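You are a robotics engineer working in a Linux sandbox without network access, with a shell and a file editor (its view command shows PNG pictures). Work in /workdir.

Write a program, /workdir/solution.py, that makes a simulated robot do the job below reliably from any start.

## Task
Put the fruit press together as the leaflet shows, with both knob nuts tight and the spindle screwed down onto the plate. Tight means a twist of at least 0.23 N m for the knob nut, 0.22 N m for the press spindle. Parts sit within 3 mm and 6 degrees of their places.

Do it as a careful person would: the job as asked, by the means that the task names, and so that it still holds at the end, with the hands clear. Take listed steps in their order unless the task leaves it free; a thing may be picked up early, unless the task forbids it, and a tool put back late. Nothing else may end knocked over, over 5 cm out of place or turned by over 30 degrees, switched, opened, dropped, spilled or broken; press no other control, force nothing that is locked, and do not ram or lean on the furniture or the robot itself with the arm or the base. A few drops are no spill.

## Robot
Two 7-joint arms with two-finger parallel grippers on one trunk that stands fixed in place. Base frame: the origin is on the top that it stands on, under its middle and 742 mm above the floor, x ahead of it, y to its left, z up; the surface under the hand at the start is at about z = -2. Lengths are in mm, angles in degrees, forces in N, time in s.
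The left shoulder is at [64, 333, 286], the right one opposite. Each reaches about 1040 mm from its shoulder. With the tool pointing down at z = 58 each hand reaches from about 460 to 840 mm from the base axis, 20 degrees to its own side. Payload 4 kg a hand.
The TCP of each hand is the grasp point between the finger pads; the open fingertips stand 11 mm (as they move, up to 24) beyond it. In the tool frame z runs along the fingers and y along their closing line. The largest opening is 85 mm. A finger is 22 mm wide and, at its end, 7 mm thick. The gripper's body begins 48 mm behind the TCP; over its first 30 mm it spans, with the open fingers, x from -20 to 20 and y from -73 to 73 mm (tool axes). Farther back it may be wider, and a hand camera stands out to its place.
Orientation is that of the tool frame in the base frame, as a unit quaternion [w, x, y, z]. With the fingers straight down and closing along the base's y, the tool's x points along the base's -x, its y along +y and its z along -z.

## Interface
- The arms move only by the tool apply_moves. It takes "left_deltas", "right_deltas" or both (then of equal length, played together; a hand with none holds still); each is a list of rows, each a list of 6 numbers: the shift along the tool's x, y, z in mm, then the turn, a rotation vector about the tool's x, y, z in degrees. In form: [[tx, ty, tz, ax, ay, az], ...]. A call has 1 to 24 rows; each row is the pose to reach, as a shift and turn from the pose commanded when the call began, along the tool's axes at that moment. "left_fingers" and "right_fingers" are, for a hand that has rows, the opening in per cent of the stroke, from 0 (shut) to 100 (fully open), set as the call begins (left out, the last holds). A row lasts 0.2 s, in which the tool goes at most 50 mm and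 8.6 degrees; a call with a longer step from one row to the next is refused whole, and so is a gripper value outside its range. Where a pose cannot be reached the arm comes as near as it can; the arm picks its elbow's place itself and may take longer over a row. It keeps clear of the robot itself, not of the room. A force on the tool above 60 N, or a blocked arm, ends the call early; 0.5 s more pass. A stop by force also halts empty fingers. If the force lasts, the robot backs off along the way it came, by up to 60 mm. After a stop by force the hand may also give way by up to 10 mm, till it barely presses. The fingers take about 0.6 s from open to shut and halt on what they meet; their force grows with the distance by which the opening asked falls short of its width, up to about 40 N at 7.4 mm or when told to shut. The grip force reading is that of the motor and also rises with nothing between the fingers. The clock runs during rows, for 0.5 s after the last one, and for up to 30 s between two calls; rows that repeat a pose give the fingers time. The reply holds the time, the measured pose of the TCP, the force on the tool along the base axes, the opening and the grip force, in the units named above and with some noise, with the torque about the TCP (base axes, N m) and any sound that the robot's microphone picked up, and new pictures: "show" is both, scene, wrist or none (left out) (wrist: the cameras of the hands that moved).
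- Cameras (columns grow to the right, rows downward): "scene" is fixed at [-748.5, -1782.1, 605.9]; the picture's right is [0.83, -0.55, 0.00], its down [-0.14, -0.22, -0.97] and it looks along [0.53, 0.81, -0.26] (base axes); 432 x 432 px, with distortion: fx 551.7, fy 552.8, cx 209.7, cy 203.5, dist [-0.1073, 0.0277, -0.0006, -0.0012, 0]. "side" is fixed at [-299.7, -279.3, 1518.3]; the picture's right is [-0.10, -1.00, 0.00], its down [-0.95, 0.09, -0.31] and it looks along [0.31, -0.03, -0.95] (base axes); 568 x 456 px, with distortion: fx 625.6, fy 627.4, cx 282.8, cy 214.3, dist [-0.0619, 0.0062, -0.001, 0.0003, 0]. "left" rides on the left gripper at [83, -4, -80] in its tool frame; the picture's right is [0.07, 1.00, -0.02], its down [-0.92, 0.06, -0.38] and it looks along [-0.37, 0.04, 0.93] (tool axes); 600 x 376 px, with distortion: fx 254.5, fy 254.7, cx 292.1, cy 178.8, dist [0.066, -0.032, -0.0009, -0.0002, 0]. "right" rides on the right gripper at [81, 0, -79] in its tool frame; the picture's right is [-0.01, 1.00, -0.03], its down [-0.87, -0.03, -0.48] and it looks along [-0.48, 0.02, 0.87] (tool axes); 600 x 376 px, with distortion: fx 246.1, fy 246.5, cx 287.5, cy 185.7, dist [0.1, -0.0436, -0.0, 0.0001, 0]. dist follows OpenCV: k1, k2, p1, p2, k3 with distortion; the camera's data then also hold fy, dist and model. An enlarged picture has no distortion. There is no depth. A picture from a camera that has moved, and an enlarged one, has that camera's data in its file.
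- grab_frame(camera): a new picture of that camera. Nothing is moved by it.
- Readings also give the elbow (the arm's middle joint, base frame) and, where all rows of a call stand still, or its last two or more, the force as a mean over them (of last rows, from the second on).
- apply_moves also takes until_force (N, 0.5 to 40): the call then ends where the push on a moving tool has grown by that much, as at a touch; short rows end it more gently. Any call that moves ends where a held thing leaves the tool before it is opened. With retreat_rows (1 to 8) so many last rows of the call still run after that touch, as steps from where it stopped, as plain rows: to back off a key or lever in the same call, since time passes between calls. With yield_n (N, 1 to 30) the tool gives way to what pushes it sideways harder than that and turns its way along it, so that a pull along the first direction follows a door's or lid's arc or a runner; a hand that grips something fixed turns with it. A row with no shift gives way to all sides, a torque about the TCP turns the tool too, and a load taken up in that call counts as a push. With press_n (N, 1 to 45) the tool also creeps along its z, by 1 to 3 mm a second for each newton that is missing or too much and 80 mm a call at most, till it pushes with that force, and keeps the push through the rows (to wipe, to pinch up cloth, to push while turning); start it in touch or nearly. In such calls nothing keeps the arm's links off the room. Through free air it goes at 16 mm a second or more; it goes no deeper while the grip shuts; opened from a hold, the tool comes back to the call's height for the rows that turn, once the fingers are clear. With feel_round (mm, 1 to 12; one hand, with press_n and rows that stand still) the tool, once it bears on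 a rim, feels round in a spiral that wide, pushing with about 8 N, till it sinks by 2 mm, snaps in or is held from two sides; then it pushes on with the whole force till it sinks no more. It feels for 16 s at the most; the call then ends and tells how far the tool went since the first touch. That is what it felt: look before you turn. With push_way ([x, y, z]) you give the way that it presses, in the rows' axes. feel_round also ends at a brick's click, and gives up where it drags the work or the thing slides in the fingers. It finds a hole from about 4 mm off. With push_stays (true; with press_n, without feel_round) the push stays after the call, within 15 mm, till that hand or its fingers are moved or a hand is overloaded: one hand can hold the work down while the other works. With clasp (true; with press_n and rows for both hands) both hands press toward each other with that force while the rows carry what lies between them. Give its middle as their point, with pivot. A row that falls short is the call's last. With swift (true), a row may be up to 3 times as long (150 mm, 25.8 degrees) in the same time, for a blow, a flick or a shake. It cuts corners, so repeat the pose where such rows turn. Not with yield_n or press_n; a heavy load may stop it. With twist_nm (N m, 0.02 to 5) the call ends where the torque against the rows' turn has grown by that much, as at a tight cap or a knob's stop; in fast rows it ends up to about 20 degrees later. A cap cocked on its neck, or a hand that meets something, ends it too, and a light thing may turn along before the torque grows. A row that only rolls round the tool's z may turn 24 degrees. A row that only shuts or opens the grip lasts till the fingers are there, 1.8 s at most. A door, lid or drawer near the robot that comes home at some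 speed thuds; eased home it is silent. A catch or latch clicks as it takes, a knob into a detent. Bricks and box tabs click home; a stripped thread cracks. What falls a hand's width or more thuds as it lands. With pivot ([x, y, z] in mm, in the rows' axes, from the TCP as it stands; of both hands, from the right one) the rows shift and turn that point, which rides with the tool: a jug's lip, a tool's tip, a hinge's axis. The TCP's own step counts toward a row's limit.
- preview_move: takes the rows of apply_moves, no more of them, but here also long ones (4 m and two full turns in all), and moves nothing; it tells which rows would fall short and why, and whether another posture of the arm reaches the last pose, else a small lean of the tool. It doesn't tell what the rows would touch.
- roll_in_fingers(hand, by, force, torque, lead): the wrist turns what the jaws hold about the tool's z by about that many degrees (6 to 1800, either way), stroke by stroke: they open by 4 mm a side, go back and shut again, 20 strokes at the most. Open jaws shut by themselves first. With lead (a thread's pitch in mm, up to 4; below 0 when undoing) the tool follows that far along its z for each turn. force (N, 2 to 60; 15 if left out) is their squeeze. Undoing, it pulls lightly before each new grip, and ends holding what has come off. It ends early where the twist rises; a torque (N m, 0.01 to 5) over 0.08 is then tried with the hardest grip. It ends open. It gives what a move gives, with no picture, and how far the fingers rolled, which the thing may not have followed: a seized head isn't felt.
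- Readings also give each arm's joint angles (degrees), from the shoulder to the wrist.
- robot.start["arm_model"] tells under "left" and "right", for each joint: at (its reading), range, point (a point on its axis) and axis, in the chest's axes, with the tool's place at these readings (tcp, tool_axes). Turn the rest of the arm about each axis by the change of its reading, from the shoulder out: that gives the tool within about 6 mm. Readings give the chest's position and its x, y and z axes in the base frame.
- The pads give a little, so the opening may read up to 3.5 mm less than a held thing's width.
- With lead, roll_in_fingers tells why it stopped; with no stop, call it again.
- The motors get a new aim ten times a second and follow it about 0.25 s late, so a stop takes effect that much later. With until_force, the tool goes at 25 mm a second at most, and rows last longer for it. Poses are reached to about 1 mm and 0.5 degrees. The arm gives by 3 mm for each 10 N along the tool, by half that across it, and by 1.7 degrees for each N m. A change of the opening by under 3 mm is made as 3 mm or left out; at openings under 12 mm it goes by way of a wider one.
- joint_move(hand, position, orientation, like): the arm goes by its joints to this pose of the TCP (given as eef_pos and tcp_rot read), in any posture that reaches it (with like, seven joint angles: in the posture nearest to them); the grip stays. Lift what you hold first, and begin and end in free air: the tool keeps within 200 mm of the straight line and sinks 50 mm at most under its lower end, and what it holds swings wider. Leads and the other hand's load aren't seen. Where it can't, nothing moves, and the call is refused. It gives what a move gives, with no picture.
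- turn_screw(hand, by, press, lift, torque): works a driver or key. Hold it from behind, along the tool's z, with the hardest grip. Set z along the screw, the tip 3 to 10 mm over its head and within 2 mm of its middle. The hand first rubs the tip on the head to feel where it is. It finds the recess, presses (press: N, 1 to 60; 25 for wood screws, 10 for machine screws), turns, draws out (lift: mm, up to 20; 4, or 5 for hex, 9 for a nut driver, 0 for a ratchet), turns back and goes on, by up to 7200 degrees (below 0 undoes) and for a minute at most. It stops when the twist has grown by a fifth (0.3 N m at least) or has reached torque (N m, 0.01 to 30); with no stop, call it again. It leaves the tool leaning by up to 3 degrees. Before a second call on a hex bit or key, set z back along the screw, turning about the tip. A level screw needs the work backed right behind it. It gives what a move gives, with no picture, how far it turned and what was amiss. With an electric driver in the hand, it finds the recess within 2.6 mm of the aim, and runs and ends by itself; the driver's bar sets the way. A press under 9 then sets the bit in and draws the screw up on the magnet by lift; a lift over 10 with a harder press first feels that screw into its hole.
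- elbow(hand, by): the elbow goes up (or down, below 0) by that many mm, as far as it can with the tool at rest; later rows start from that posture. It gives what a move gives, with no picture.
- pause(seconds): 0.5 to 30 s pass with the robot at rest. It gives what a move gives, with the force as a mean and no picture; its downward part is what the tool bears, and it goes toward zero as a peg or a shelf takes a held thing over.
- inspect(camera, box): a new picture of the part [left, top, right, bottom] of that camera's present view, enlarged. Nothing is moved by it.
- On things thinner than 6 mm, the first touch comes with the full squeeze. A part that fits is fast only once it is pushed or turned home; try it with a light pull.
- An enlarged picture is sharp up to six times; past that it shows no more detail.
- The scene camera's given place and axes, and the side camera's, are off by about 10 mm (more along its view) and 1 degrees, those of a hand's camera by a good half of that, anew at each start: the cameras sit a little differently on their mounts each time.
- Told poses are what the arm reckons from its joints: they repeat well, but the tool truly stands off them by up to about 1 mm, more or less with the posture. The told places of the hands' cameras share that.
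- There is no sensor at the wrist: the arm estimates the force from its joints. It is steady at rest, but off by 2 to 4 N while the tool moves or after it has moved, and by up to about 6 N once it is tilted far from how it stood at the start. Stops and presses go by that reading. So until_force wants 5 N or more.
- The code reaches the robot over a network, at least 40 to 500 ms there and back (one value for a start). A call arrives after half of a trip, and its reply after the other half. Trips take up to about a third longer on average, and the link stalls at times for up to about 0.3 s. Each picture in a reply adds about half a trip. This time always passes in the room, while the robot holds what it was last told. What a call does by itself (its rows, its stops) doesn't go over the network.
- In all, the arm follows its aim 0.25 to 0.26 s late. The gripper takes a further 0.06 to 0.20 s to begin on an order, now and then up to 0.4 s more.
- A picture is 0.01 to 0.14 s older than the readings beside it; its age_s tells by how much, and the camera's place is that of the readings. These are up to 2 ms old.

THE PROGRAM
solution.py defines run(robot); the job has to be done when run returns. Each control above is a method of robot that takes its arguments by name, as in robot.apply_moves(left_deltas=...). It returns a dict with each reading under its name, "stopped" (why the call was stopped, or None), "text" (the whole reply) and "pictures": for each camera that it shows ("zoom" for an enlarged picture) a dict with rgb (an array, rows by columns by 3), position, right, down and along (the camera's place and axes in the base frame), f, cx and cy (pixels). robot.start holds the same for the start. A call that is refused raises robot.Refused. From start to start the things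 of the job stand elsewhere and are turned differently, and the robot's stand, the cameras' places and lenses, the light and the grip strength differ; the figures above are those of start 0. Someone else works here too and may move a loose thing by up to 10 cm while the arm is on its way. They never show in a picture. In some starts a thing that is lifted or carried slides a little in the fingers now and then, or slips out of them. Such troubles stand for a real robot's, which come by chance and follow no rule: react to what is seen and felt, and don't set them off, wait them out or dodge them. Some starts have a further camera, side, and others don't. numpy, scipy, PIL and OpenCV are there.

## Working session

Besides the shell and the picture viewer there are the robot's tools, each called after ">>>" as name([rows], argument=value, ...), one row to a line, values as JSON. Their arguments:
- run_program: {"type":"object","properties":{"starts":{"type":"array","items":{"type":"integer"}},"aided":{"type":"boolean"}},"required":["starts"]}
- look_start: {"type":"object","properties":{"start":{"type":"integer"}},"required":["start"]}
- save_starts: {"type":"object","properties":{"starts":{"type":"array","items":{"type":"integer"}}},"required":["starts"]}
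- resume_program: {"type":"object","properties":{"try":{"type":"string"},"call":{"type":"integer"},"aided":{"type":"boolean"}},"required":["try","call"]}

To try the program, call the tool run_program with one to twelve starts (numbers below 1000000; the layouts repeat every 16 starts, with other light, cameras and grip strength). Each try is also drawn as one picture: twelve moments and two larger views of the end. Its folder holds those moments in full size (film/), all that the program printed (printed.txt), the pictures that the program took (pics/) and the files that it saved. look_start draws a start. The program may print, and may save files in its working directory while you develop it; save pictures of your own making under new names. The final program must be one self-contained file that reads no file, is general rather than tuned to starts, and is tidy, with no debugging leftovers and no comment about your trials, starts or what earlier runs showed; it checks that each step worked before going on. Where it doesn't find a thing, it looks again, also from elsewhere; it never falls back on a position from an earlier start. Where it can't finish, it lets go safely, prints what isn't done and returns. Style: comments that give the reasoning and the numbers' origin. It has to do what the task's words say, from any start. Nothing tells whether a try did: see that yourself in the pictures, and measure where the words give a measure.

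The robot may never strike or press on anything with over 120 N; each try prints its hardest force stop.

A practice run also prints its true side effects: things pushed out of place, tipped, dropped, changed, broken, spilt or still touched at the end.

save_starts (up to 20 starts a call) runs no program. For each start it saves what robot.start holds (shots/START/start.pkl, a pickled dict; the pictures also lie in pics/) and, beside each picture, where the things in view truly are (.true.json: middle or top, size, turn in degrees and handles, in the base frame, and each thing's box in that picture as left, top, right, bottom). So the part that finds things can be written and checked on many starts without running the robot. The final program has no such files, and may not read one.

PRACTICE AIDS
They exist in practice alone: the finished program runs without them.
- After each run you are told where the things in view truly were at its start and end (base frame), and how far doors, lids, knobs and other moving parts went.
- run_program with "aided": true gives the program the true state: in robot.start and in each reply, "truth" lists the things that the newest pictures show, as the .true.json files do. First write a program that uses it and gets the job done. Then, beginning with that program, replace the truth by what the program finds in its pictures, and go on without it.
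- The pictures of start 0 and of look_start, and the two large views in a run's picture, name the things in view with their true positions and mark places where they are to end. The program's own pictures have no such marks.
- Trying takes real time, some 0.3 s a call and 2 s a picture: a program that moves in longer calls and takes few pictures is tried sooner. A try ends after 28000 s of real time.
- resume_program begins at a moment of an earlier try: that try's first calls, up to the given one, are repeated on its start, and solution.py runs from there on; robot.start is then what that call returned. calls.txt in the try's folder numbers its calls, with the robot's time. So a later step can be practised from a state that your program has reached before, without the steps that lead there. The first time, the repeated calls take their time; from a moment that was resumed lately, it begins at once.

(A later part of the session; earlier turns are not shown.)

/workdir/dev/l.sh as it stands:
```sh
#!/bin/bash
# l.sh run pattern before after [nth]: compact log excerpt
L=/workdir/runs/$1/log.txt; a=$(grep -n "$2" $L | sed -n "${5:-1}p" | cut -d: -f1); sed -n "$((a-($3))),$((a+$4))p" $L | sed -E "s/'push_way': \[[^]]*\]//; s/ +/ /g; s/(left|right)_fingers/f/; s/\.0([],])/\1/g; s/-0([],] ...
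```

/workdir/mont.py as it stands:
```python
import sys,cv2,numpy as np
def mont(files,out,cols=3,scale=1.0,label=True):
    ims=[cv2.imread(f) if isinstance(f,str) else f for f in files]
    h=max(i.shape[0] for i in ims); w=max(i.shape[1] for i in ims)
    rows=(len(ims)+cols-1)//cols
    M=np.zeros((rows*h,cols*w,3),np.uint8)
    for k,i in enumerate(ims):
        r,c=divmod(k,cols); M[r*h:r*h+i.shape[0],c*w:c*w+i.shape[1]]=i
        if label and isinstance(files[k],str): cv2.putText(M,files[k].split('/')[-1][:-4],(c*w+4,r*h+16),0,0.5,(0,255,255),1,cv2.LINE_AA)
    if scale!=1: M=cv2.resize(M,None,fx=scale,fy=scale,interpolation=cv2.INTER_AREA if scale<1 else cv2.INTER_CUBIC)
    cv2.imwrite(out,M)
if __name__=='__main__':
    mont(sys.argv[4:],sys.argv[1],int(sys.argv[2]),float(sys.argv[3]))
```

```bash
cd /workdir && dev/l.sh 046_start7 "STEP stave 2" -1 24 | grep "fit\|TAKE"; echo; dev/l.sh 046_start8 "STEP stave 3" -1 36 | grep "fit\|TAKE\|until" | cut -c1-150; n=$(dev/l.sh 046_start7 "STEP stave 2" -1 24 | grep fit | head -1 | awk '{print $3}'); m=$(dev/l.sh 046_start8 "STEP stave 3" -1 24 | grep fit | head -1 | awk '{print $3}');  python3 mont.py v/a.png 4 0.5 $(for i in 0 1 2 3; do printf "runs/046_start7/f%03d.jpg " $((n+i)); done; for i in 0 1 2 3 4 5 6 7; do printf "runs/046_start8/f%03d.jpg " $((m+i)); done)
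```

```text
[87] TAKE stave [ 321.75 -354.33 1.28] right cost 11.9 grip [ 0.95 -6.9 108.65] yaw -90 tilt -32
[91] fit 21 stave 0.44 235 x [-0.97 0.91 0.17 0. 0. 0.22] at [ 320.43 -354.5 1.45] yaw 51.2 lean 0.0 TRUE-fit [2.7,-0.9,0.6] tilt 0
[93] fit 22 stave 0.26 235 x [ 0.3 -0. 0.21 0. 0. -0.44] at [ 320.62 -354.27 1.66] yaw 50.8 lean 0.0 TRUE-fit [2.5,-1.1,0.4] tilt 0
[98] fit 23 stave 0.79 133 x [ 0.82 -1.16 0. 0. 0. 0.01] at [ 321.64 -354.95 1.45] yaw 51.2 lean 0.0 TRUE-fit [1.5,-0.4,0.6] tilt 0
[100] TAKE stave [ 321.64 -354.95 1.45] right cost 15.9 grip [ 0.95 -6.9 108.65] yaw -90 tilt -32
[103] fit 24 stave 0.47 235 x [-0.33 0.64 0.23 0. 0. 0.13] at [ 320.93 -354.8 1.68] yaw 51.4 lean 0.0 TRUE-fit [2.2,-0.6,0.4] tilt 0
[105] fit 25 stave 0.32 235 x [ 0.39 0.05 0.29 0. 0. -0.42] at [ 321.14 -354.47 1.97] yaw 50.9 lean 0.0 TRUE-fit [2,-0.9,0.1] tilt 0
[110] fit 26 stave 0.79 133 x [-0.44 1.71 -0.01 0. 0. -0.14] at [ 321.83 -354.97 1.67] yaw 51.2 lean 0.0 TRUE-fit [1.3,-0.4,0.4] tilt 0

[117] TAKE stave [ 219.38 -488.09 -4.48] right cost 12.6 grip [ 0.92 7.07 106.25] yaw 90 tilt -32
[122] fit 31 stave 0.78 291 x [-0.15 -0.9 0.28 0. 0. 0.78] at [ 219.63 -487.21 -4.2 ] yaw 174.8 lean 0.0 TRUE-fit [-0.7,-0.1,0.8] tilt 0
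[123] r (8,[16.1,-0.2,27.4,-0.4,0,-0.7]) {until_force: 12} -> [218.1,-493.9,139.8] F [-2,1.9,2.1] Tz 0.04 op 20.0 0.1 
[124] fit 32 stave 0.72 285 x [-0.14 -0.02 0.19 0. 0. 0.64] at [ 219.76 -487.2 -4.01] yaw 175.4 lean 0.0 TRUE-fit [-0.8,0,0.6] tilt 0
[125] r (9,[20,-0.2,32.1,-0.3,0,-0.5]) {until_force: 12} -> [218,-494,102.5] F [-1,1.4,1.6] Tz 0.07 op 20.0 0.1 
[128] fit 33 stave HELD 0.41 248 x [-0.01 -0.49 0.31 -0.03 -0.09 0.4 ] at [ 219.32 -487.39 56.2 ] yaw 175.8 lean 0.1 TRUE-fit [-0.4,0.1,-0.6] tilt 0
[129] fit 34 stave HELD 0.57 248 x [ 0.59 -0.95 3.45 0.07 -0.88 0.33] at [ 219.55 -480.35 49.38] yaw 175.7 lean 2.1 (27 guesses) TRUE-fit [-0.4,-4.9,6
[134] fit 35 stave HELD 0.32 281 x [ 0.03 0.11 -0.37 -0.14 -0.03 0.49] at [ 361.2 -206.2 61.57] yaw -81.5 lean 0.1 TRUE-fit [5.4,0,7] tilt 0
[135] fit 36 stave HELD 0.41 281 x [0.06 0.06 4.8 0.01 0.11 0.63] at [ 370.16 -204.73 61.74] yaw -81.4 lean 2.9 (27 guesses) TRUE-fit [-0.9,-1,6.9] ti
[137] fit 37 stave ring 0.82 143 x [ 0.22 -1.18 -0.09 0. 0. -0.15] at [ 355.15 -160.04 16.02] yaw 7.7 lean 0.0 TRUE-fit [-0.2,-0.3,0.4] tilt 0
[138] fit 38 stave HELD 0.34 280 x [ 0.02 0.18 -0.59 -0.14 -0.22 0.48] at [ 361.62 -206.08 40.65] yaw -81.5 lean 0.2 TRUE-fit [5.2,-0.1,8] tilt 0
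[139] fit 39 stave HELD 0.46 280 x [ 1.49 -0.14 2.68 0.01 -3.93 0.57] at [ 360.35 -206.3 38.9 ] yaw -81.5 lean 0.9 (27 guesses) TRUE-fit [7.1,0.4,9.7]
[142] r (9,[12.4,0,21.6,0,0,0]) {until_force: 12} -> [372.3,-206.1,144.4] F [-3.1,1.5,-0.5] Tz 0.26 op 9.7 62.8 stopped in row 8 (right hand): the for
[144] fit 40 stave ring 0.83 144 x [0.03 0.02 0.18 0. 0. 0.02] at [ 355.18 -160.02 16.2 ] yaw 7.7 lean 0.0 TRUE-fit [-0.2,-0.3,0.2] tilt 0
[145] fit 41 stave HELD 0.35 285 x [ 0.03 0.23 1.08 -0.09 -0.58 0.25] at [ 362.6 -207.33 42.27] yaw -82.0 lean 0.8 TRUE-fit [6.8,0.3,8.3] tilt 0
[146] fit 42 stave HELD 0.46 285 x [0.27 0.03 5.12 0.05 0.48 0.27] at [ 362.34 -207.3 41.25] yaw -82.0 lean 2.7 (27 guesses) TRUE-fit [8.8,0.7,9.4] ti
[150] r (9,[13.1,0,22,0,0,0]) {until_force: 12} -> [372.6,-206.9,144.4] F [-1.3,0.2,1.4] Tz 0.14 op 9.7 62.5 stopped in row 7 (right hand): the force 
[152] fit 43 stave ring 0.85 148 x [-0.14 -0.1 0.03 0. 0. 0.01] at [ 355.05 -160.14 16.23] yaw 7.7 lean 0.0 TRUE-fit [-0.1,-0.2,0.2] tilt 0
```

View /workdir/v/a.png

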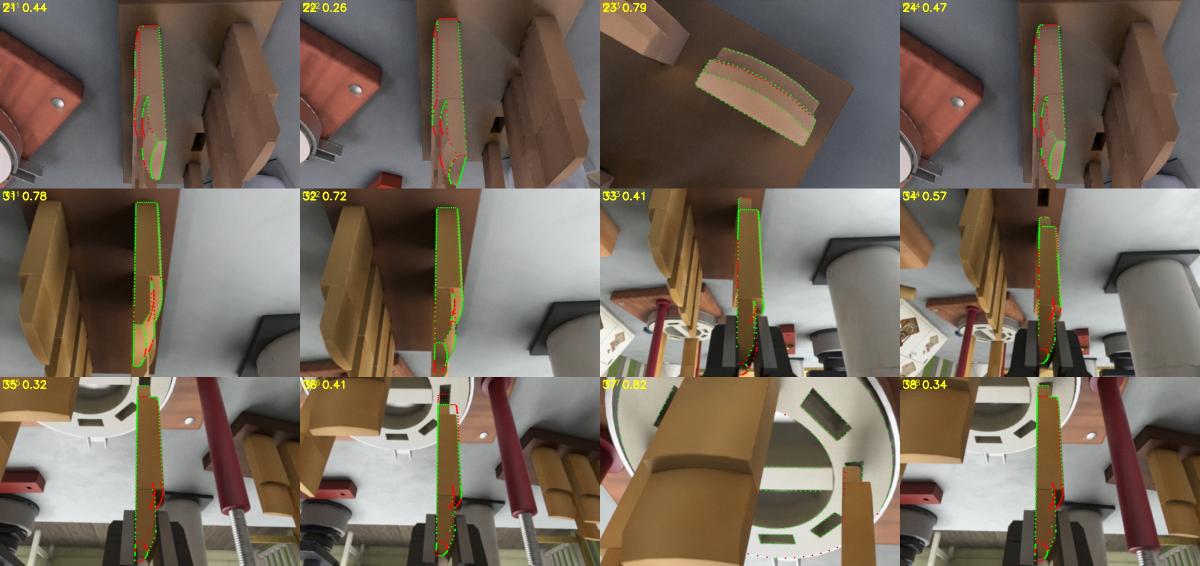

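```bash
cd /workdir && wc -l src/*.py && cat src/90_job.py
```

```text
   85 src/10_geometry.py
   91 src/20_view.py
  140 src/30_edges.py
   72 src/40_search.py
   53 src/50_hand.py
  298 src/60_things.py
  217 src/70_arm.py
  286 src/80_bench.py
  438 src/90_job.py
 1680 total
# ------------------------------------------------------------------------------ fitting

# A Place tells which arms may set a thing at a pose. On its way down the thing meets its
# counterpart `gate` above that pose. A loose counterpart, the `guide`, is looked at again at the
# last moment. The fingers let go `short` above the pose, after a clockwise turn by `stroke`.
# Where nothing leads a thing to the middle of its place, the place is `roomy`.
Place = namedtuple("Place", "arms pose gate guide short stroke roomy", defaults=(0, None, 0, 0, False))
Plan = namedtuple("Plan", "cost arm grip goal")


class Fitter(Bench):
    """Takes things, sets them in and screws them tight."""

    HOVER = 70  # from this far above a grip the camera sees the thing between the fingers
    TOUCH = 12  # N; three times the error of the force reading
    TIGHT = 0.55  # N m; over twice what is asked, for the error of the reading

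    def __init__(self, robot):
        super().__init__(robot)
        self.tried = Counter()

    @staticmethod
    def approach(thing, arm, grip):
        """Grips from much the same side count as one when it comes to trying another."""
        return thing, arm, round((thing.pose @ grip.pose).yaw / 60) % 6

    def plans(self, thing, place, ghosts=()):
        """All ways to take a thing and set it at a place, best first."""
        turns = range(0, 360, 360 // thing.symmetry if thing.symmetry and not place.stroke else 20)
        plans = []
        for arm in place.arms:
            obstacles, known = self.obstacles(arm, thing), {}

            def setting(pose, opening):
                key = tuple(np.round(np.r_[pose.p, 100 * pose.R[:, 0]]))
                if key not in known:
                    known[key] = self.effort(arm, pose, opening, max(place.gate + 25, self.HOVER), [*obstacles, *ghosts])
                return known[key]
            for grip in thing.grips():
                start = thing.pose @ grip.pose
                taking = (self.effort(arm, start, grip.opening, max(thing.rise + 30, self.HOVER), obstacles) + grip.cost
                          + 4 * self.tried[self.approach(thing, arm, grip)] + 7 * self.arms.index(arm))
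                for goal in map(place.pose.spun, turns if taking < np.inf else ()):
                    cost = taking + max(setting(goal.raised(place.short).spun(-angle) @ grip.pose, grip.opening)
                                        for angle in range(0, place.stroke + 1, 20))
                    if cost < np.inf:
                        spin = abs(arm.joints(goal.raised(place.short) @ grip.pose)[6] - arm.joints(start)[6])
                        plans.append(Plan(cost + spin / 200, arm, grip, goal))
        return sorted(plans, key=lambda plan: plan.cost)

    def take(self, thing, plan):
        arm, grip = plan.arm, plan.grip
        self.tried[self.approach(thing, arm, grip)] += 1
        self.travel(arm, (thing.pose @ grip.pose).raised(self.HOVER), grip.opening)
        for reach, height in ((8, 38), (3, 0)):
            if not self.confirm(arm, thing, reach):
                self.refind(arm, thing)
                raise Trouble(f"the {thing.name} had to be looked for")
            arm.go((thing.pose @ grip.pose).raised(height), 5, until_force=self.TOUCH)
        arm.trim(thing.pose @ grip.pose, 0.8)
        arm.shut(thing, grip)
        arm.load, arm.grip, arm.hold, thing.stood = thing, grip, arm.pose.inverse() @ thing.pose, thing.pose
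        arm.go(arm.aim.raised(thing.rise + 30), 10)
        self.confirm_hold(arm)

    def put(self, arm, place):
        """Sets the load in and lets go. If it catches on a rim, it is lifted and tried again,
        first as it is then seen, next a little to each side, and most of all along the line of sight."""
        thing, guide = arm.load, place.guide or Thing(Pose())
        seat = guide.pose.inverse() @ place.pose

        def above(height):
            return (guide.pose @ seat).raised(height) @ arm.hold.inverse()
        self.travel(arm, above(place.gate + 25))
        self.confirm_hold(arm)
        for along, across in ((0, 0), (0, 0), (1.3, 0), (-1.3, 0), (0, 1), (0, -1), (2.6, 0), (-2.6, 0)):
            arm.go(above(place.gate + 4), 6)
            if place.guide:
                self.confirm(arm, guide)
            self.confirm_hold(arm)
            arm.trim(above(place.gate + 4).shifted(thing.play * turn(z=arm.aim.yaw) @ (along, across, 0)))
            if (self.catch if place.stroke else self.sink)(arm, place._replace(pose=guide.pose @ seat)):
                self.release(arm, arm.grip.opening)
                thing.pose = upright((*(guide.pose @ seat).p[:2], thing.pose.p[2] if place.stroke else
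                                      (guide.pose @ seat).p[2]), thing.pose.yaw)
                return
        raise Trouble(f"the {thing.name} doesn't go in")

    def sink(self, arm, place):
        """Lowers the load till it bears on something; True if that is as deep as it should be."""
        def height():
            return arm.load.pose.p[2] - place.pose.p[2] - place.short
        arm.follow(arm.way(arm.aim.raised(-height() - 5), 3), until_force=self.TOUCH)
        if height() < 4:
            self.confirm_hold(arm)  # it might have stayed on the rim while the fingers slid on
        if height() >= 4:
            return False
        if place.roomy:  # the arm gives sideways as it bears down
            arm.trim(place.pose.raised(height() + 1) @ arm.hold.inverse())
        return True

    def catch(self, arm, place):
        """Drops a thread into its lead-in and turns it under a light push; True if it then
        holds against a pull."""
        thing, start = arm.load, arm.aim
        push = dict(press_n=8, push_way=(-arm.aim.R[2]).tolist())
        arm.follow([arm.aim] * (10 + int(place.gate)), **push)
        if thing.pose.p[2] > place.pose.p[2] + max(place.gate / 2, 2.2):
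            arm.go(start, 4)
            return False
        axis, step = Pose(place.pose.p), 20 if start.lean > 179.9 else 8
        turns = [axis.spun(-angle) @ axis.inverse() for angle in np.linspace(0, place.stroke, 2 + place.stroke // step)]
        arm.follow([about @ arm.aim for about in turns[1:]], **push)
        # The push has left the robot's aim about 3 mm too deep, so 8 mm up pull with some 15 N.
        depth = arm.pose.p[2]
        arm.follow([arm.aim.raised(z) for z in (2, 4, 6, 8, 8, 8)])
        if arm.pose.p[2] < depth + 2:
            return True
        arm.go(turns[-1] @ start, 4)
        arm.follow([about @ start for about in turns[::-1]])
        return False

    def release(self, arm, opening):
        arm.load = None
        arm.set_fingers(opening)
        arm.go(arm.aim.raised(self.HOVER), 12)

    def stopovers(self, thing):
        """Places to set a thing down meanwhile. A stave stands only in the rack. The table is
        known to be bare only between the parts of the kit and right beside the thing."""
        if isinstance(thing, (Stave, Spindle)):
            seats = [other.stood for other in self.things if type(other) is type(thing)
                     and self.vacant(other.stood.p, *(t for t in self.things if type(t) is not type(thing)))]
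            return [Place(self.arms, seat.spun(angle), thing.rise - 10) for seat in [thing.pose] + seats for angle in (0, 180)]
        grid = self.chart.points(self.table)[::8, ::8].reshape(-1, 3)
        grid = grid[(Delaunay(np.array(self.spread)[:, :2]).find_simplex(grid[:, :2]) >= 0)
                    | (np.linalg.norm(grid - thing.pose.p, axis=1) < 60)]
        options = []
        for yaw in range(0, 360 // thing.symmetry, 30) if thing.symmetry else [0]:
            cover = grid[:, None] + upright((0, 0, 0), yaw)(np.vstack([thing.rims() * (k, k, 0) for k in (0, 0.5, 1)])[::2])
            room = np.min([other.distance(cover).min(1) for other in self.obstacles(self.arms[0], thing)], axis=0)
            worth = np.minimum(room, 40) - np.abs(np.linalg.norm(grid - self.arms[0].foot, axis=1) - 420) / 10
            options += [(worth[i], upright(grid[i], yaw)) for i in np.flatnonzero(room > 8)]
        return [Place(self.arms, pose) for _, pose in sorted(options, key=lambda option: -option[0])]

    def carry(self, thing, place):
        """Brings a thing to a place, by way of a stopover if no grip suits both ends."""
        plans = self.plans(thing, place)
        for stopover in () if plans else self.stopovers(thing):
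            if self.plans(thing, stopover) and self.plans(type(thing)(stopover.pose, self.scale), place):
                self.carry(thing, stopover)
                plans = self.plans(thing, place)
                break
        if not plans:
            raise Trouble(f"no grip on the {thing.name} suits its place")
        self.take(thing, plans[0])
        self.put(plans[0].arm, place._replace(pose=plans[0].goal))
        return plans[0].arm

    def install(self, thing, place):
        """Brings a thing to its place, unless it is already there, and sees that it sits there."""
        if np.linalg.norm((thing.pose.p - place.pose.p)[:2]) > 15:
            arm = self.carry(thing, place)
        else:
            arm, thing.pose = self.arms[0], upright(place.pose.p, thing.pose.yaw)
            self.travel(arm, self.lookouts(arm, thing.pose.p + thing.height * UP, 260)[0], STROKE)
        if not self.confirm(arm, thing, 4):
            raise Trouble(f"the {thing.name} isn't seen in its place")

    def tighten(self, thing, seat):
        """Screws a caught thread down to the height `seat` in half turns, and tight."""
        arm, pitch, idle = self.arms[0], thing.PITCH * self.scale, []
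        grip = min(thing.grips(), key=lambda grip: (grip.cost, abs(grip.pose.yaw)))
        azimuth = bearing(thing.pose.p - arm.foot)
        for stroke in range(30):
            # Each stroke ends with the camera a quarter turn clockwise from the arm's plane.
            angle = 150 + wrap(thing.pose.yaw - azimuth - 60, 180) if thing.symmetry or stroke else 180
            thing.pose = upright(thing.pose.p, azimuth - 90 + angle)
            # A stop comes 0.25 s late, so the last stretch is turned slowly. Rolling makes the
            # elbow drift, and only rolling back at the same rate undoes that.
            step = 22.5 if thing.pose.p[2] - pitch * angle / 360 > seat + 1.5 else 5
            if stroke == 0 or abs(arm.angles[2]) > 135:
                self.travel(arm, (thing.pose @ grip.pose).raised(38), grip.opening)
            else:
                arm.roll(30 - (thing.pose.yaw - arm.aim.yaw + 30) % 360, step)
            pose, seen = self.measure(arm, thing, (0, 0, 1.5, 0, 0, 3 * bool(thing.symmetry)), 4)
            if seen > self.SEEN:
                thing.pose = pose
            arm.go(thing.pose @ grip.pose, 6)
            idle.append(arm.torque[2])
            arm.shut(thing, grip)
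            start = arm.pose.yaw
            tight = arm.roll(angle, step, pitch, twist_nm=0.4) and self.bites(arm, thing, np.median(idle))
            turned = (start - arm.pose.yaw + 30) % 360 - 30
            thing.pose = thing.pose.spun(-turned).raised(-pitch * turned / 360)
            if tight:
                self.release(arm, grip.opening)
                if thing.pose.p[2] > seat + 3:
                    raise Trouble(f"the {thing.name} is fast {thing.pose.p[2] - seat:.0f} mm above its seat")
                return
            arm.set_fingers(grip.opening)
            if thing.DUCK:
                arm.go(arm.aim.raised(thing.DUCK), 16)
        raise Trouble(f"the {thing.name} doesn't come tight")

    def bites(self, arm, thing, idle):
        """Turns on in small steps; True once the twist stays above TIGHT. On a seated thread
        single readings scatter by 0.3 N m, so it takes the mean of six."""
        for _ in range(20):
            arm.follow([arm.aim @ upright((0, 0, 0), thing.CREEP)] * 2)
            twists = [arm.torque[2] - idle]
            while np.mean(twists) > self.TIGHT:
                if len(twists) == 6:
                    return True
                arm.follow([arm.aim])
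                twists.append(arm.torque[2] - idle)
        return False

    def back_off(self):
        """Puts back what a hand still holds, and brings the hands up into free air."""
        for arm in self.arms:
            if arm.load:
                arm.go(arm.aim.raised(30), 6)
                self.put(arm, Place([arm], arm.load.stood, arm.load.rise - 10))
            elif not arm.parked:
                arm.set_fingers(max(arm.opening + 8, 20))
                if arm.reaches(arm.aim.raised(self.HOVER)) and arm.aim.p[2] < 300:
                    arm.go(arm.aim.raised(self.HOVER), 12)

    def let_go(self):
        """Lowers what could not be put anywhere until it rests, so that it doesn't fall."""
        for arm in self.arms:
            if arm.load:
                arm.follow(arm.way(arm.aim.raised(self.table - arm.load.pose.p[2]), 5), until_force=self.TOUCH)
                self.release(arm, arm.grip.opening)


# ------------------------------------------------------------------------------ the job

class Job(Fitter):
    """The leaflet's steps. Each may be called again after it has run into trouble."""

    # The slot at the tab comes first. Those next to the posts follow while there is still
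    # room for the fingers beside them.
    SLOTS = (0, 90, 270, 180, 45, 315, 135, 225)

    def steps(self):
        return [("finding the parts", self.lay_out), ("the stave ring", self.set_ring),
                *[(f"stave {number + 1}", partial(self.set_stave, number)) for number in range(8)],
                ("the hoop", self.set_hoop), ("the plate", self.set_plate), ("the beam", self.set_beam),
                *[(f"knob nut {number + 1}", partial(self.set_nut, number)) for number in range(2)],
                ("the spindle", self.set_spindle)]

    def lay_out(self):
        self.survey()
        self.ring, self.beam, self.plate, self.hoop, rack, block = map(self.find, (Ring, Beam, Plate, Hoop, Rack, Block))
        self.staves = [Stave(rack.at(*seat), self.scale) for seat in Rack.SEATS]
        self.things += self.staves
        self.nuts = [self.find(Nut), self.find(Nut)]
        self.spindle = self.find(Spindle, lambda points: block.distance(points) < -32 * self.scale, 6)
        self.spread = [thing.pose.p for thing in self.things[1:]]
        self.find_leaflet()
        self.gauge_posts()

    def gauge_posts(self):
        """The two studs fix the press's place far better than its outline does."""
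        arm = self.arms[0]
        for pose in self.lookouts(arm, self.press.pose.p, 400):
            self.travel(arm, pose, STROKE)
            if self.confirm(arm, self.press, 8):
                break
        else:
            raise Trouble("the press base isn't where it seemed to be")
        self.studs = [Stud(self.press.at(0, y, Press.STUD), self.scale) for y in Press.POSTS]
        for stud in self.studs:
            if not self.pinpoint(stud, lambda yaw: Pose(stud.pose.p + 35 * UP, hand_axes(yaw))):
                raise Trouble("a post's stud isn't seen")
        first, second = (stud.pose.p for stud in self.studs)
        print('studs', first, second, np.linalg.norm(second - first) - np.ptp(Press.POSTS) * self.scale, self.table, self.scale)
        if abs(np.linalg.norm(second - first) - np.ptp(Press.POSTS) * self.scale) > 2.5:
            raise Trouble("the studs don't seem to be as far apart as the beam's holes")
        self.press.pose = upright((first + second) / 2 - Press.STUD * self.scale * UP, bearing(second - first) - 90)

    def on_axis(self, z, gate, **more):
        """A place on the press's axis. Only the main arm has measured where that is."""
        return Place(self.arms[:1], self.press.at(z=z), gate * self.scale, **more)

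    def slot(self, angle):
        pose = self.ring.at(*Ring.SLOTS * heading(angle)[:2], Ring.TOP - Stave.TENON, angle)
        return Place(self.arms, pose, Stave.TENON * self.scale, self.ring)

    def set_ring(self):
        self.install(self.ring, self.on_axis(Press.FLOOR, Press.RIM - Press.FLOOR, roomy=True))
        self.sort_staves()

    def sort_staves(self):
        """Shares the staves out to the slots so that the wrists have the easiest time."""
        ghosts = [Stave(self.slot(angle).pose, self.scale) for angle in self.SLOTS]
        costs = [[min([plan.cost for plan in self.plans(stave, self.slot(angle), ghosts[:number])], default=500 - 20 * number)
                  for stave in self.staves] for number, angle in enumerate(self.SLOTS)]
        self.staves = [self.staves[index] for index in linear_sum_assignment(costs)[1]]

    def set_stave(self, number):
        self.install(self.staves[number], self.slot(self.SLOTS[number]))

    def handiest(self, arm, poses, opening):
        """The one of these poses that the arm takes most easily from where it is."""
        costs = [self.effort(arm, pose, opening, 0, self.obstacles(arm, self.hoop, *self.staves)) for pose in poses]
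        if min(costs) == np.inf:
            raise Trouble("the hand has no room over the press")
        return poses[np.argmin([cost if cost == np.inf else cost + abs(arm.joints(pose)[6] - arm.angles[6]) / 50
                                for cost, pose in zip(costs, poses)])]

    def overlook(self, point, distance):
        """Brings the main arm's camera straight above a point."""
        arm = self.arms[0]
        self.travel(arm, self.handiest(arm, [arm.facing(point, distance, yaw) for yaw in range(0, 360, 15)], STROKE), STROKE)

    def set_hoop(self):
        """The inner finger meets the staves' tops when the hoop has only just passed their bevels,
        so it is let go there. It is a push fit, and the loose staves let it tip. So its highest
        side is pressed down, harder if need be, and it is drawn to the middle, by turns."""
        arm, hoop, ring = self.arms[0], self.hoop, self.ring
        level = (Ring.TOP + Stave.SHOULDER - Stave.TENON) * self.scale
        seat, force = self.press.at(z=Press.FLOOR).raised(level), 16
        if np.linalg.norm((hoop.pose.p - seat.p)[:2]) > 20:
            self.carry(hoop, Place(self.arms, ring.pose.raised(level), (Stave.TOP - Stave.SHOULDER) * self.scale,
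                                   short=25 * self.scale))
        ring.filled = True
        for _ in range(12):
            self.see_hoop(arm, seat)
            off, slope = hoop.pose.p - seat.p, -hoop.radius * hoop.pose.R[:2, 2]
            astray = max(off[:2], (ring.pose.p - seat.p)[:2], key=np.linalg.norm)
            print('hoop', off, slope, (ring.pose.p - seat.p)[:2], round(ring.pose.yaw - seat.yaw, 1))
            if off[2] + np.linalg.norm(slope) > 2.5:
                self.press_hoop(arm, seat, bearing(slope), force)
                force = min(force + 6, 40)
            elif np.linalg.norm(slope) > 2.5:
                self.pinch_basket(arm, seat, bearing(slope))
            elif np.linalg.norm(astray) > 1.4:
                self.pinch_basket(arm, seat, bearing(-astray))
            else:
                return
        raise Trouble("the hoop doesn't settle on the staves' shoulders")

    def see_hoop(self, arm, seat):
        """The ring shows only straight down the basket; the hoop's tilt takes views from all round."""
        self.overlook(seat.p, 270)
        self.confirm(arm, self.ring, 4)
        self.hoop.pose = seat
        guesses = [(*aside[:2], z, 0, 0, 0) for z in (0, 10, 20) for aside in [0 * UP] + [6 * heading(a) for a in self.SLOTS]]
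        pose, seen = self.measure(arm, self.hoop, (3, 3, 6, 5, 5, 0), 6, seat, np.array(guesses),
                                  [arm.aim.shifted(55 * heading(a)) for a in (0, 120, 240)])
        if seen < self.SEEN:
            raise Trouble("the hoop isn't seen round the staves")
        self.hoop.pose = pose

    def press_hoop(self, arm, seat, side, force):
        """Presses on the rim with the fingertips, astride the stave that is nearest to a side."""
        side -= wrap(side - self.ring.pose.yaw, 45)
        opening, outward = 34 * self.scale + 5, heading(side)
        # From 53 outward, the fingertips cover the rim and miss the corners of the next staves.
        rim = self.hoop.pose(self.hoop.pose.R.T @ outward * (53, 53, 0) * self.scale + self.hoop.height * UP)
        tool = rim + 11 * outward + fingertip(opening) * UP
        touch = self.handiest(arm, [Pose(tool, hand_axes(side + half)) for half in (0, 180)], opening)
        self.travel(arm, touch.raised(50), opening)
        arm.go(touch.raised(15), 12)
        # The arm gives by 0.3 mm for each newton.
        arm.follow(arm.way(touch.raised(seat.p[2] + self.hoop.height - rim[2] - 0.3 * force), 2), until_force=force)
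        print('pressed', round(wrap(side - self.ring.pose.yaw)), arm.pose.p - touch.p, arm.pose.p[2] - fingertip(opening) - self.hoop.height - seat.p[2], arm.force)
        for _ in range(2):
            arm.follow(arm.way(touch.raised(50), 10))

    def pinch_basket(self, arm, seat, side):
        """Pinching a stave against the hoop stands both upright in the hand's middle, and the ring
        follows the stave. Only at the diagonal staves does the hand clear the posts."""
        slot = side - seat.yaw - wrap(side - seat.yaw - 45, 90)
        grips = [self.hoop.pinch(55.1 * heading(slot) + 6 * UP, slot + half, 0, 14.2, 26) for half in (90, -90)]
        opening = grips[0].opening
        goal = self.handiest(arm, [seat @ grip.pose for grip in grips], opening)
        self.travel(arm, goal.raised(self.HOVER), opening)
        arm.go(goal, 5, until_force=self.TOUCH)
        arm.trim(goal)
        arm.set_fingers(0)
        print('pinched', round(slot), arm.pose.p - goal.p, arm.opening, arm.force)
        self.release(arm, opening)

    def set_plate(self):
        """The plate has play in the basket, so it is set again until it is under the spindle."""
        arm, place = self.arms[0], self.on_axis(Press.FLOOR + Ring.TOP, Stave.TOP - Stave.TENON, roomy=True)
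        for _ in range(4):
            if np.linalg.norm((self.plate.pose.p - place.pose.p)[:2]) < 15:
                self.plate.pose = Pose((*self.plate.pose.p[:2], place.pose.p[2]))
                seen = self.pinpoint(self.plate, partial(arm.facing, place.pose.p, 300))
                print('plate', seen, self.plate.pose.p - place.pose.p)
                if seen and np.linalg.norm((self.plate.pose.p - place.pose.p)[:2]) < 1.7:
                    return
            self.carry(self.plate, place)
        raise Trouble("the plate doesn't stay in the basket's middle")

    def set_beam(self):
        self.install(self.beam, self.on_axis(Press.SHOULDER, Press.STUD - Press.SHOULDER))

    def screw(self, thing, mouth, seat):
        """Starts a thread at its mouth, unless it is already there, and runs it down to a seat."""
        lead_in = thing.LEAD_IN * self.scale
        if np.linalg.norm((thing.pose.p - mouth.p)[:2]) > 1 or thing.pose.p[2] < seat.p[2] - 10:
            self.carry(thing, Place(self.arms[:1], mouth.raised(-lead_in), lead_in, stroke=180))
        self.tighten(thing, seat.p[2])

    def set_nut(self, number):
        self.screw(self.nuts[number], self.studs[number].pose, self.press.at(z=Press.SHOULDER + Beam.TOP))

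    def set_spindle(self):
        self.screw(self.spindle, self.press.at(z=Press.SHOULDER + Beam.BUSH),
                   self.press.at(z=Press.FLOOR + Ring.TOP + Plate.TOP))

    def work(self, name, step, tries=6):
        """Tries a step until it has worked; False if it never does."""
        for number in range(tries):
            try:
                if number:
                    self.back_off()
                step()
                return True
            except (Trouble, self.robot.Refused) as trouble:
                print(f"Trouble with {name}: {trouble}")
        return False


def run(robot):
    job = Job(robot)
    steps = job.steps()
    while steps and job.work(*steps[0]):
        del steps[0]
    if not job.work("clearing the hands", job.back_off, 1):
        job.work("letting go", job.let_go, 1)
    print("Not done: " + ", ".join(name for name, _ in steps) if steps else "The press is put together and tight.")
```

```bash
cd /workdir && cat src/70_arm.py
```

```text
# ------------------------------------------------------------------------------ the arms

class Arm:
    """One arm, always used with its elbow up, in the plane of shoulder and wrist."""

    UPPER, FORE, HAND = 420.8, 314.3, 309.5  # between the joints' points in arm_model

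    def __init__(self, robot, name):
        self.robot, self.name, self.side = robot, name, 1 if name == "left" else -1
        self.foot = np.array(robot.start["arm_model"][name]["point"][0]) * (1, 1, 0)
        self.shoulder = self.foot + 286 * UP
        self.mount, self.parked = Pose(), False
        self.load = self.grip = self.hold = None  # what it carries, how, and where in the tool's frame
        self.read(robot.start)
        self.aim = self.pose  # rows count from the pose last commanded
        self.first = View(robot.start["pictures"][name], self.mount, self.pose)

    def read(self, reply):
        w, x, y, z = reply[self.name + "_tcp_rot"]
        self.pose = Pose(reply[self.name + "_eef_pos"], Rotation.from_quat([x, y, z, w]).as_matrix())
        self.opening = reply[self.name + "_opening"]
        self.angles = np.array(reply[self.name + "_joint angles"])
        self.force, self.torque = np.array(reply[self.name + "_ft_force"]), np.array(reply[self.name + "_torque"])
        if self.load:
            self.load.pose = self.pose @ self.hold

    def note(self, reply, aim):
        """Takes in the reply to a move toward `aim`. Returns why it stopped early, or None."""
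        self.read(reply)
        self.aim = aim if aim and not reply["stopped"] else self.pose
        if self.load and ("left the tool" in reply["text"] or self.opening < self.grip.width - 7):
            load, self.load = self.load, None
            load.pose = upright((*load.pose.p[:2], load.stood.p[2]), load.pose.yaw)
            raise Trouble(f"the {load.name} slipped out of the fingers")
        return reply["stopped"]

    # Kinematics. The right arm is the left one's mirror image.

    def joints(self, pose):
        """The joint angles for a pose, or None where the arm is too short."""
        wrist = pose.p - self.HAND * pose.R[:, 2] - self.shoulder
        bend = (wrist @ wrist - self.UPPER ** 2 - self.FORE ** 2) / (2 * self.UPPER * self.FORE)
        if abs(bend) > 1:
            return None
        bend = np.arccos(bend)
        lift = np.arctan2(np.hypot(wrist[0], wrist[1]), wrist[2]) - np.arctan2(
            self.FORE * np.sin(bend), self.UPPER + self.FORE * np.cos(bend))
        rest = (turn(z=bearing(wrist)) @ turn(y=np.degrees(lift + bend))).T @ pose.R
        angles = np.degrees([-np.arctan2(wrist[1], wrist[0]), lift, 0, bend, np.arctan2(rest[1, 2], rest[0, 2]),
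                             np.arccos(np.clip(rest[2, 2], -1, 1)), np.arctan2(-rest[2, 1], rest[2, 0])])
        angles[::2] *= self.side
        return angles

    def links(self, angles):
        """The elbow, the wrist and the tool's pose at these joint angles."""
        swing, twist, roll, spin = angles[::2] * self.side
        upper = turn(z=-swing) @ turn(y=angles[1])
        fore = upper @ turn(z=twist) @ turn(y=angles[3])
        tool = fore @ turn(z=roll) @ turn(y=angles[5]) @ turn(z=spin + 180)
        elbow = self.shoulder + self.UPPER * upper[:, 2]
        wrist = elbow + self.FORE * fore[:, 2]
        return elbow, wrist, Pose(wrist + self.HAND * tool[:, 2], tool)

    def reaches(self, pose):
        """Whether elbow and wrist are within their ranges at a pose."""
        q = self.joints(pose)
        return q is not None and 3 < q[3] < 145 and q[5] < 117

    def strain(self, pose):
        """Grows toward the joints' ends and toward a straight elbow or wrist; infinite there."""
        q = self.joints(pose)
        if q is None:
            return np.inf
        room = np.array([150 - abs(q[0]), q[3] - 14, 144 - q[3], 115 - abs(q[4]), q[5] - 8, 115 - q[5], 168 - abs(q[6])])
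        return np.inf if room.min() <= 0 else (12 / (room + 3)).sum()

    def spheres(self, pose, opening):
        """Hand and forearm at a pose, as centres and radii."""
        elbow, wrist, _ = self.links(self.joints(pose))
        hand, forearm = np.vstack([finger_spheres(round(opening)), PALM]), np.array(beads(wrist, elbow, 50))
        return np.vstack([pose(hand[:, :3]), forearm[:, :3]]), np.r_[hand[:, 3], forearm[:, 3]]

    # Moves

    def rows(self, poses):
        """Poses as rows from the aim; their turns run on smoothly past half a turn."""
        rows, last = [], np.zeros(3)
        for pose in poses:
            step = self.aim.inverse() @ pose
            vector = turn_vector(step.R)
            last = min((vector + whole * unit(vector) for whole in (0, -360, 360)), key=lambda v: np.linalg.norm(v - last))
            rows.append(np.r_[step.p, last].tolist())
        return rows

    def way(self, goal, step=45.0, start=None):
        """A straight way in steps that keep under the rows' limits."""
        start = start or self.aim
        change = start.inverse() @ goal
        vector = turn_vector(change.R)
        rolls = np.abs(np.r_[change.p, vector[:2]]).max() < 1e-6
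        count = 1 + int(max(np.linalg.norm(change.p) / step, np.linalg.norm(vector) / (23 if rolls else 8)))
        return [start @ Pose(change.p * share, turn(*vector * share)) for share in np.arange(1, count + 1) / count]

    def follow(self, poses, opening=None, **options):
        """Plays poses as rows. Returns why the robot stopped early, or None."""
        if opening is not None:
            options[self.name + "_fingers"] = float(np.clip(100 * opening / STROKE, 0, 100))
        for first in range(0, len(poses), 24):
            part = poses[first:first + 24]
            reply = self.robot.apply_moves(**{self.name + "_deltas": self.rows(part)}, **options)
            if self.note(reply, None if "press_n" in options else part[-1]):
                return reply["stopped"]
        return None

    def roll(self, angle, step, pitch=0.0, **options):
        """Turns about the tool's own axis, following a thread of that pitch."""
        angles = np.linspace(0, angle, 1 + int(np.ceil(abs(angle) / step)))[1:]
        return self.follow([self.aim @ upright(pitch * a / 360 * UP, a) for a in angles], **options)

    def go(self, goal, step=45.0, **options):
        """A straight move through free air."""
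        stopped = self.follow(self.way(goal, step) + [goal], **options)
        if not stopped and np.linalg.norm(self.pose.p - goal.p) > 2.5:
            self.aim = self.pose  # a stop or a press has left the robot's aim off its pose
            stopped = self.follow(self.way(goal, step) + [goal], **options)
        if stopped or np.linalg.norm(self.pose.p - goal.p) > 4:
            self.aim = self.pose
            raise Trouble(f"the {self.name} hand did not arrive ({stopped or 'out of reach'})")

    def trim(self, goal, within=0.4):
        """Takes out what friction in the joints has left of the way to a goal. Tiny moves
        stick, but coming down again from a little higher repeats the same error."""
        point = self.hold.p if self.load else np.zeros(3)
        for _ in range(5):
            miss, skew = goal(point) - self.pose(point), turn_vector(goal.R @ self.pose.R.T)[2]
            if np.linalg.norm(miss[:2]) < within and abs(skew) < within:
                break
            aim = self.aim.shifted(0.7 * miss).spun(0.7 * skew)
            self.follow([aim.raised(z) for z in (5, 8, 5.3, 2.7, 0, 0)])

    def set_fingers(self, opening):
        self.follow([self.aim] * 4, opening)

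    def shut(self, thing, grip):
        """The pads give, so the opening may read up to 3.5 mm under the width."""
        self.set_fingers(0)
        if not -4.5 < self.opening - grip.width < 2.5:
            raise Trouble(f"the fingers shut to {self.opening} mm, which doesn't suit the {thing.name}")

    def swing(self, goal):
        """Moves joint by joint, which unlike rows doesn't let the elbow drift aside. Arcs of
        at most 80 degrees keep within the 200 mm from the straight line that are allowed."""
        start, end = self.angles, self.joints(goal)
        stages = [(self.links(q)[2], q) for q in np.linspace(start, end, 2 + int(abs(end[0] - start[0]) / 80))[1:-1]]
        for pose, angles in stages + [(goal, end)]:
            x, y, z, w = Rotation.from_matrix(pose.R).as_quat()
            stopped = self.note(self.robot.joint_move(hand=self.name, position=pose.p.tolist(),
                                                      orientation=[w, x, y, z], like=angles.tolist()), pose)
            if stopped:
                raise Trouble(f"the {self.name} arm was stopped ({stopped})")

    def station(self, azimuth, spin=0.0, reach=312.0, z=400.0, tilt=0.0):
        """A lookout high over the table. At 312 mm the upper arm stands upright."""
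        return Pose(self.foot + reach * heading(azimuth) + z * UP, hand_axes(azimuth + spin, tilt))

    def facing(self, point, distance, yaw, slant=0.0):
        """The pose from which the camera looks down on a point, 15 degrees off the tool's
        axis: that is near the picture's middle, yet clear of the fingers."""
        axes, eye = hand_axes(yaw, 15 + slant), self.first.tool.inverse()(self.first.eye.p)
        return Pose(point - axes @ (eye + distance * turn(y=-15)[:, 2]), axes)

    def park(self):
        """Stands up like a candle, which leaves the whole table to the other arm."""
        if not self.parked:
            self.swing(self.links(np.array([0, 0, 0, 20.0, 0, 30, 0]))[2])
            self.parked = True

    def unpark(self):
        if self.parked:
            self.swing(self.station(0))
            self.parked = False

    # Pictures

    def calibrate(self, views):
        """Finds how the camera truly sits on the hand, and corrects the views."""
        def adopt(mount):
            self.mount = mount
            for view in views + [self.first]:
                view.eye = view.told @ mount
        adopt(calibrate(views)[0])
        adopt(self.mount.shifted(-self.first.told.R.T @ self.first.tool.R @ fingertip_offset(views)))

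    def look(self):
        return View(self.robot.grab_frame(camera=self.name)["pictures"][self.name], self.mount, self.pose)

    def zoom(self, points, margin):
        """An enlarged picture of points and `margin` mm around them."""
        around = np.vstack([points + margin * heading(a) for a in range(0, 360, 45)])
        pixels = self.first.project((self.first.tool @ self.pose.inverse())(around))
        low = np.clip(pixels.min(0), 0, self.first.size - 50)
        high = np.clip(pixels.max(0), low + 50, self.first.size)
        reply = self.robot.inspect(camera=self.name, box=np.r_[low, high].tolist())
        return View(reply["pictures"]["zoom"], self.mount, self.pose)


def look_from(stations):
    """Moves arms together, each to its pose in `stations`, and returns a view from each."""
    ways = {arm: arm.way(pose) for arm, pose in stations.items()}
    count = max(map(len, ways.values())) + 2  # the picture may be older than the readings
    rows = {arm.name + "_deltas": arm.rows(way + way[-1:] * (count - len(way))) for arm, way in ways.items()}
    reply = next(iter(stations)).robot.apply_moves(show="wrist", **rows)
    for arm, pose in stations.items():
        arm.note(reply, pose)
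    return {arm: View(reply["pictures"][arm.name], arm.mount, arm.pose) for arm in stations}
```

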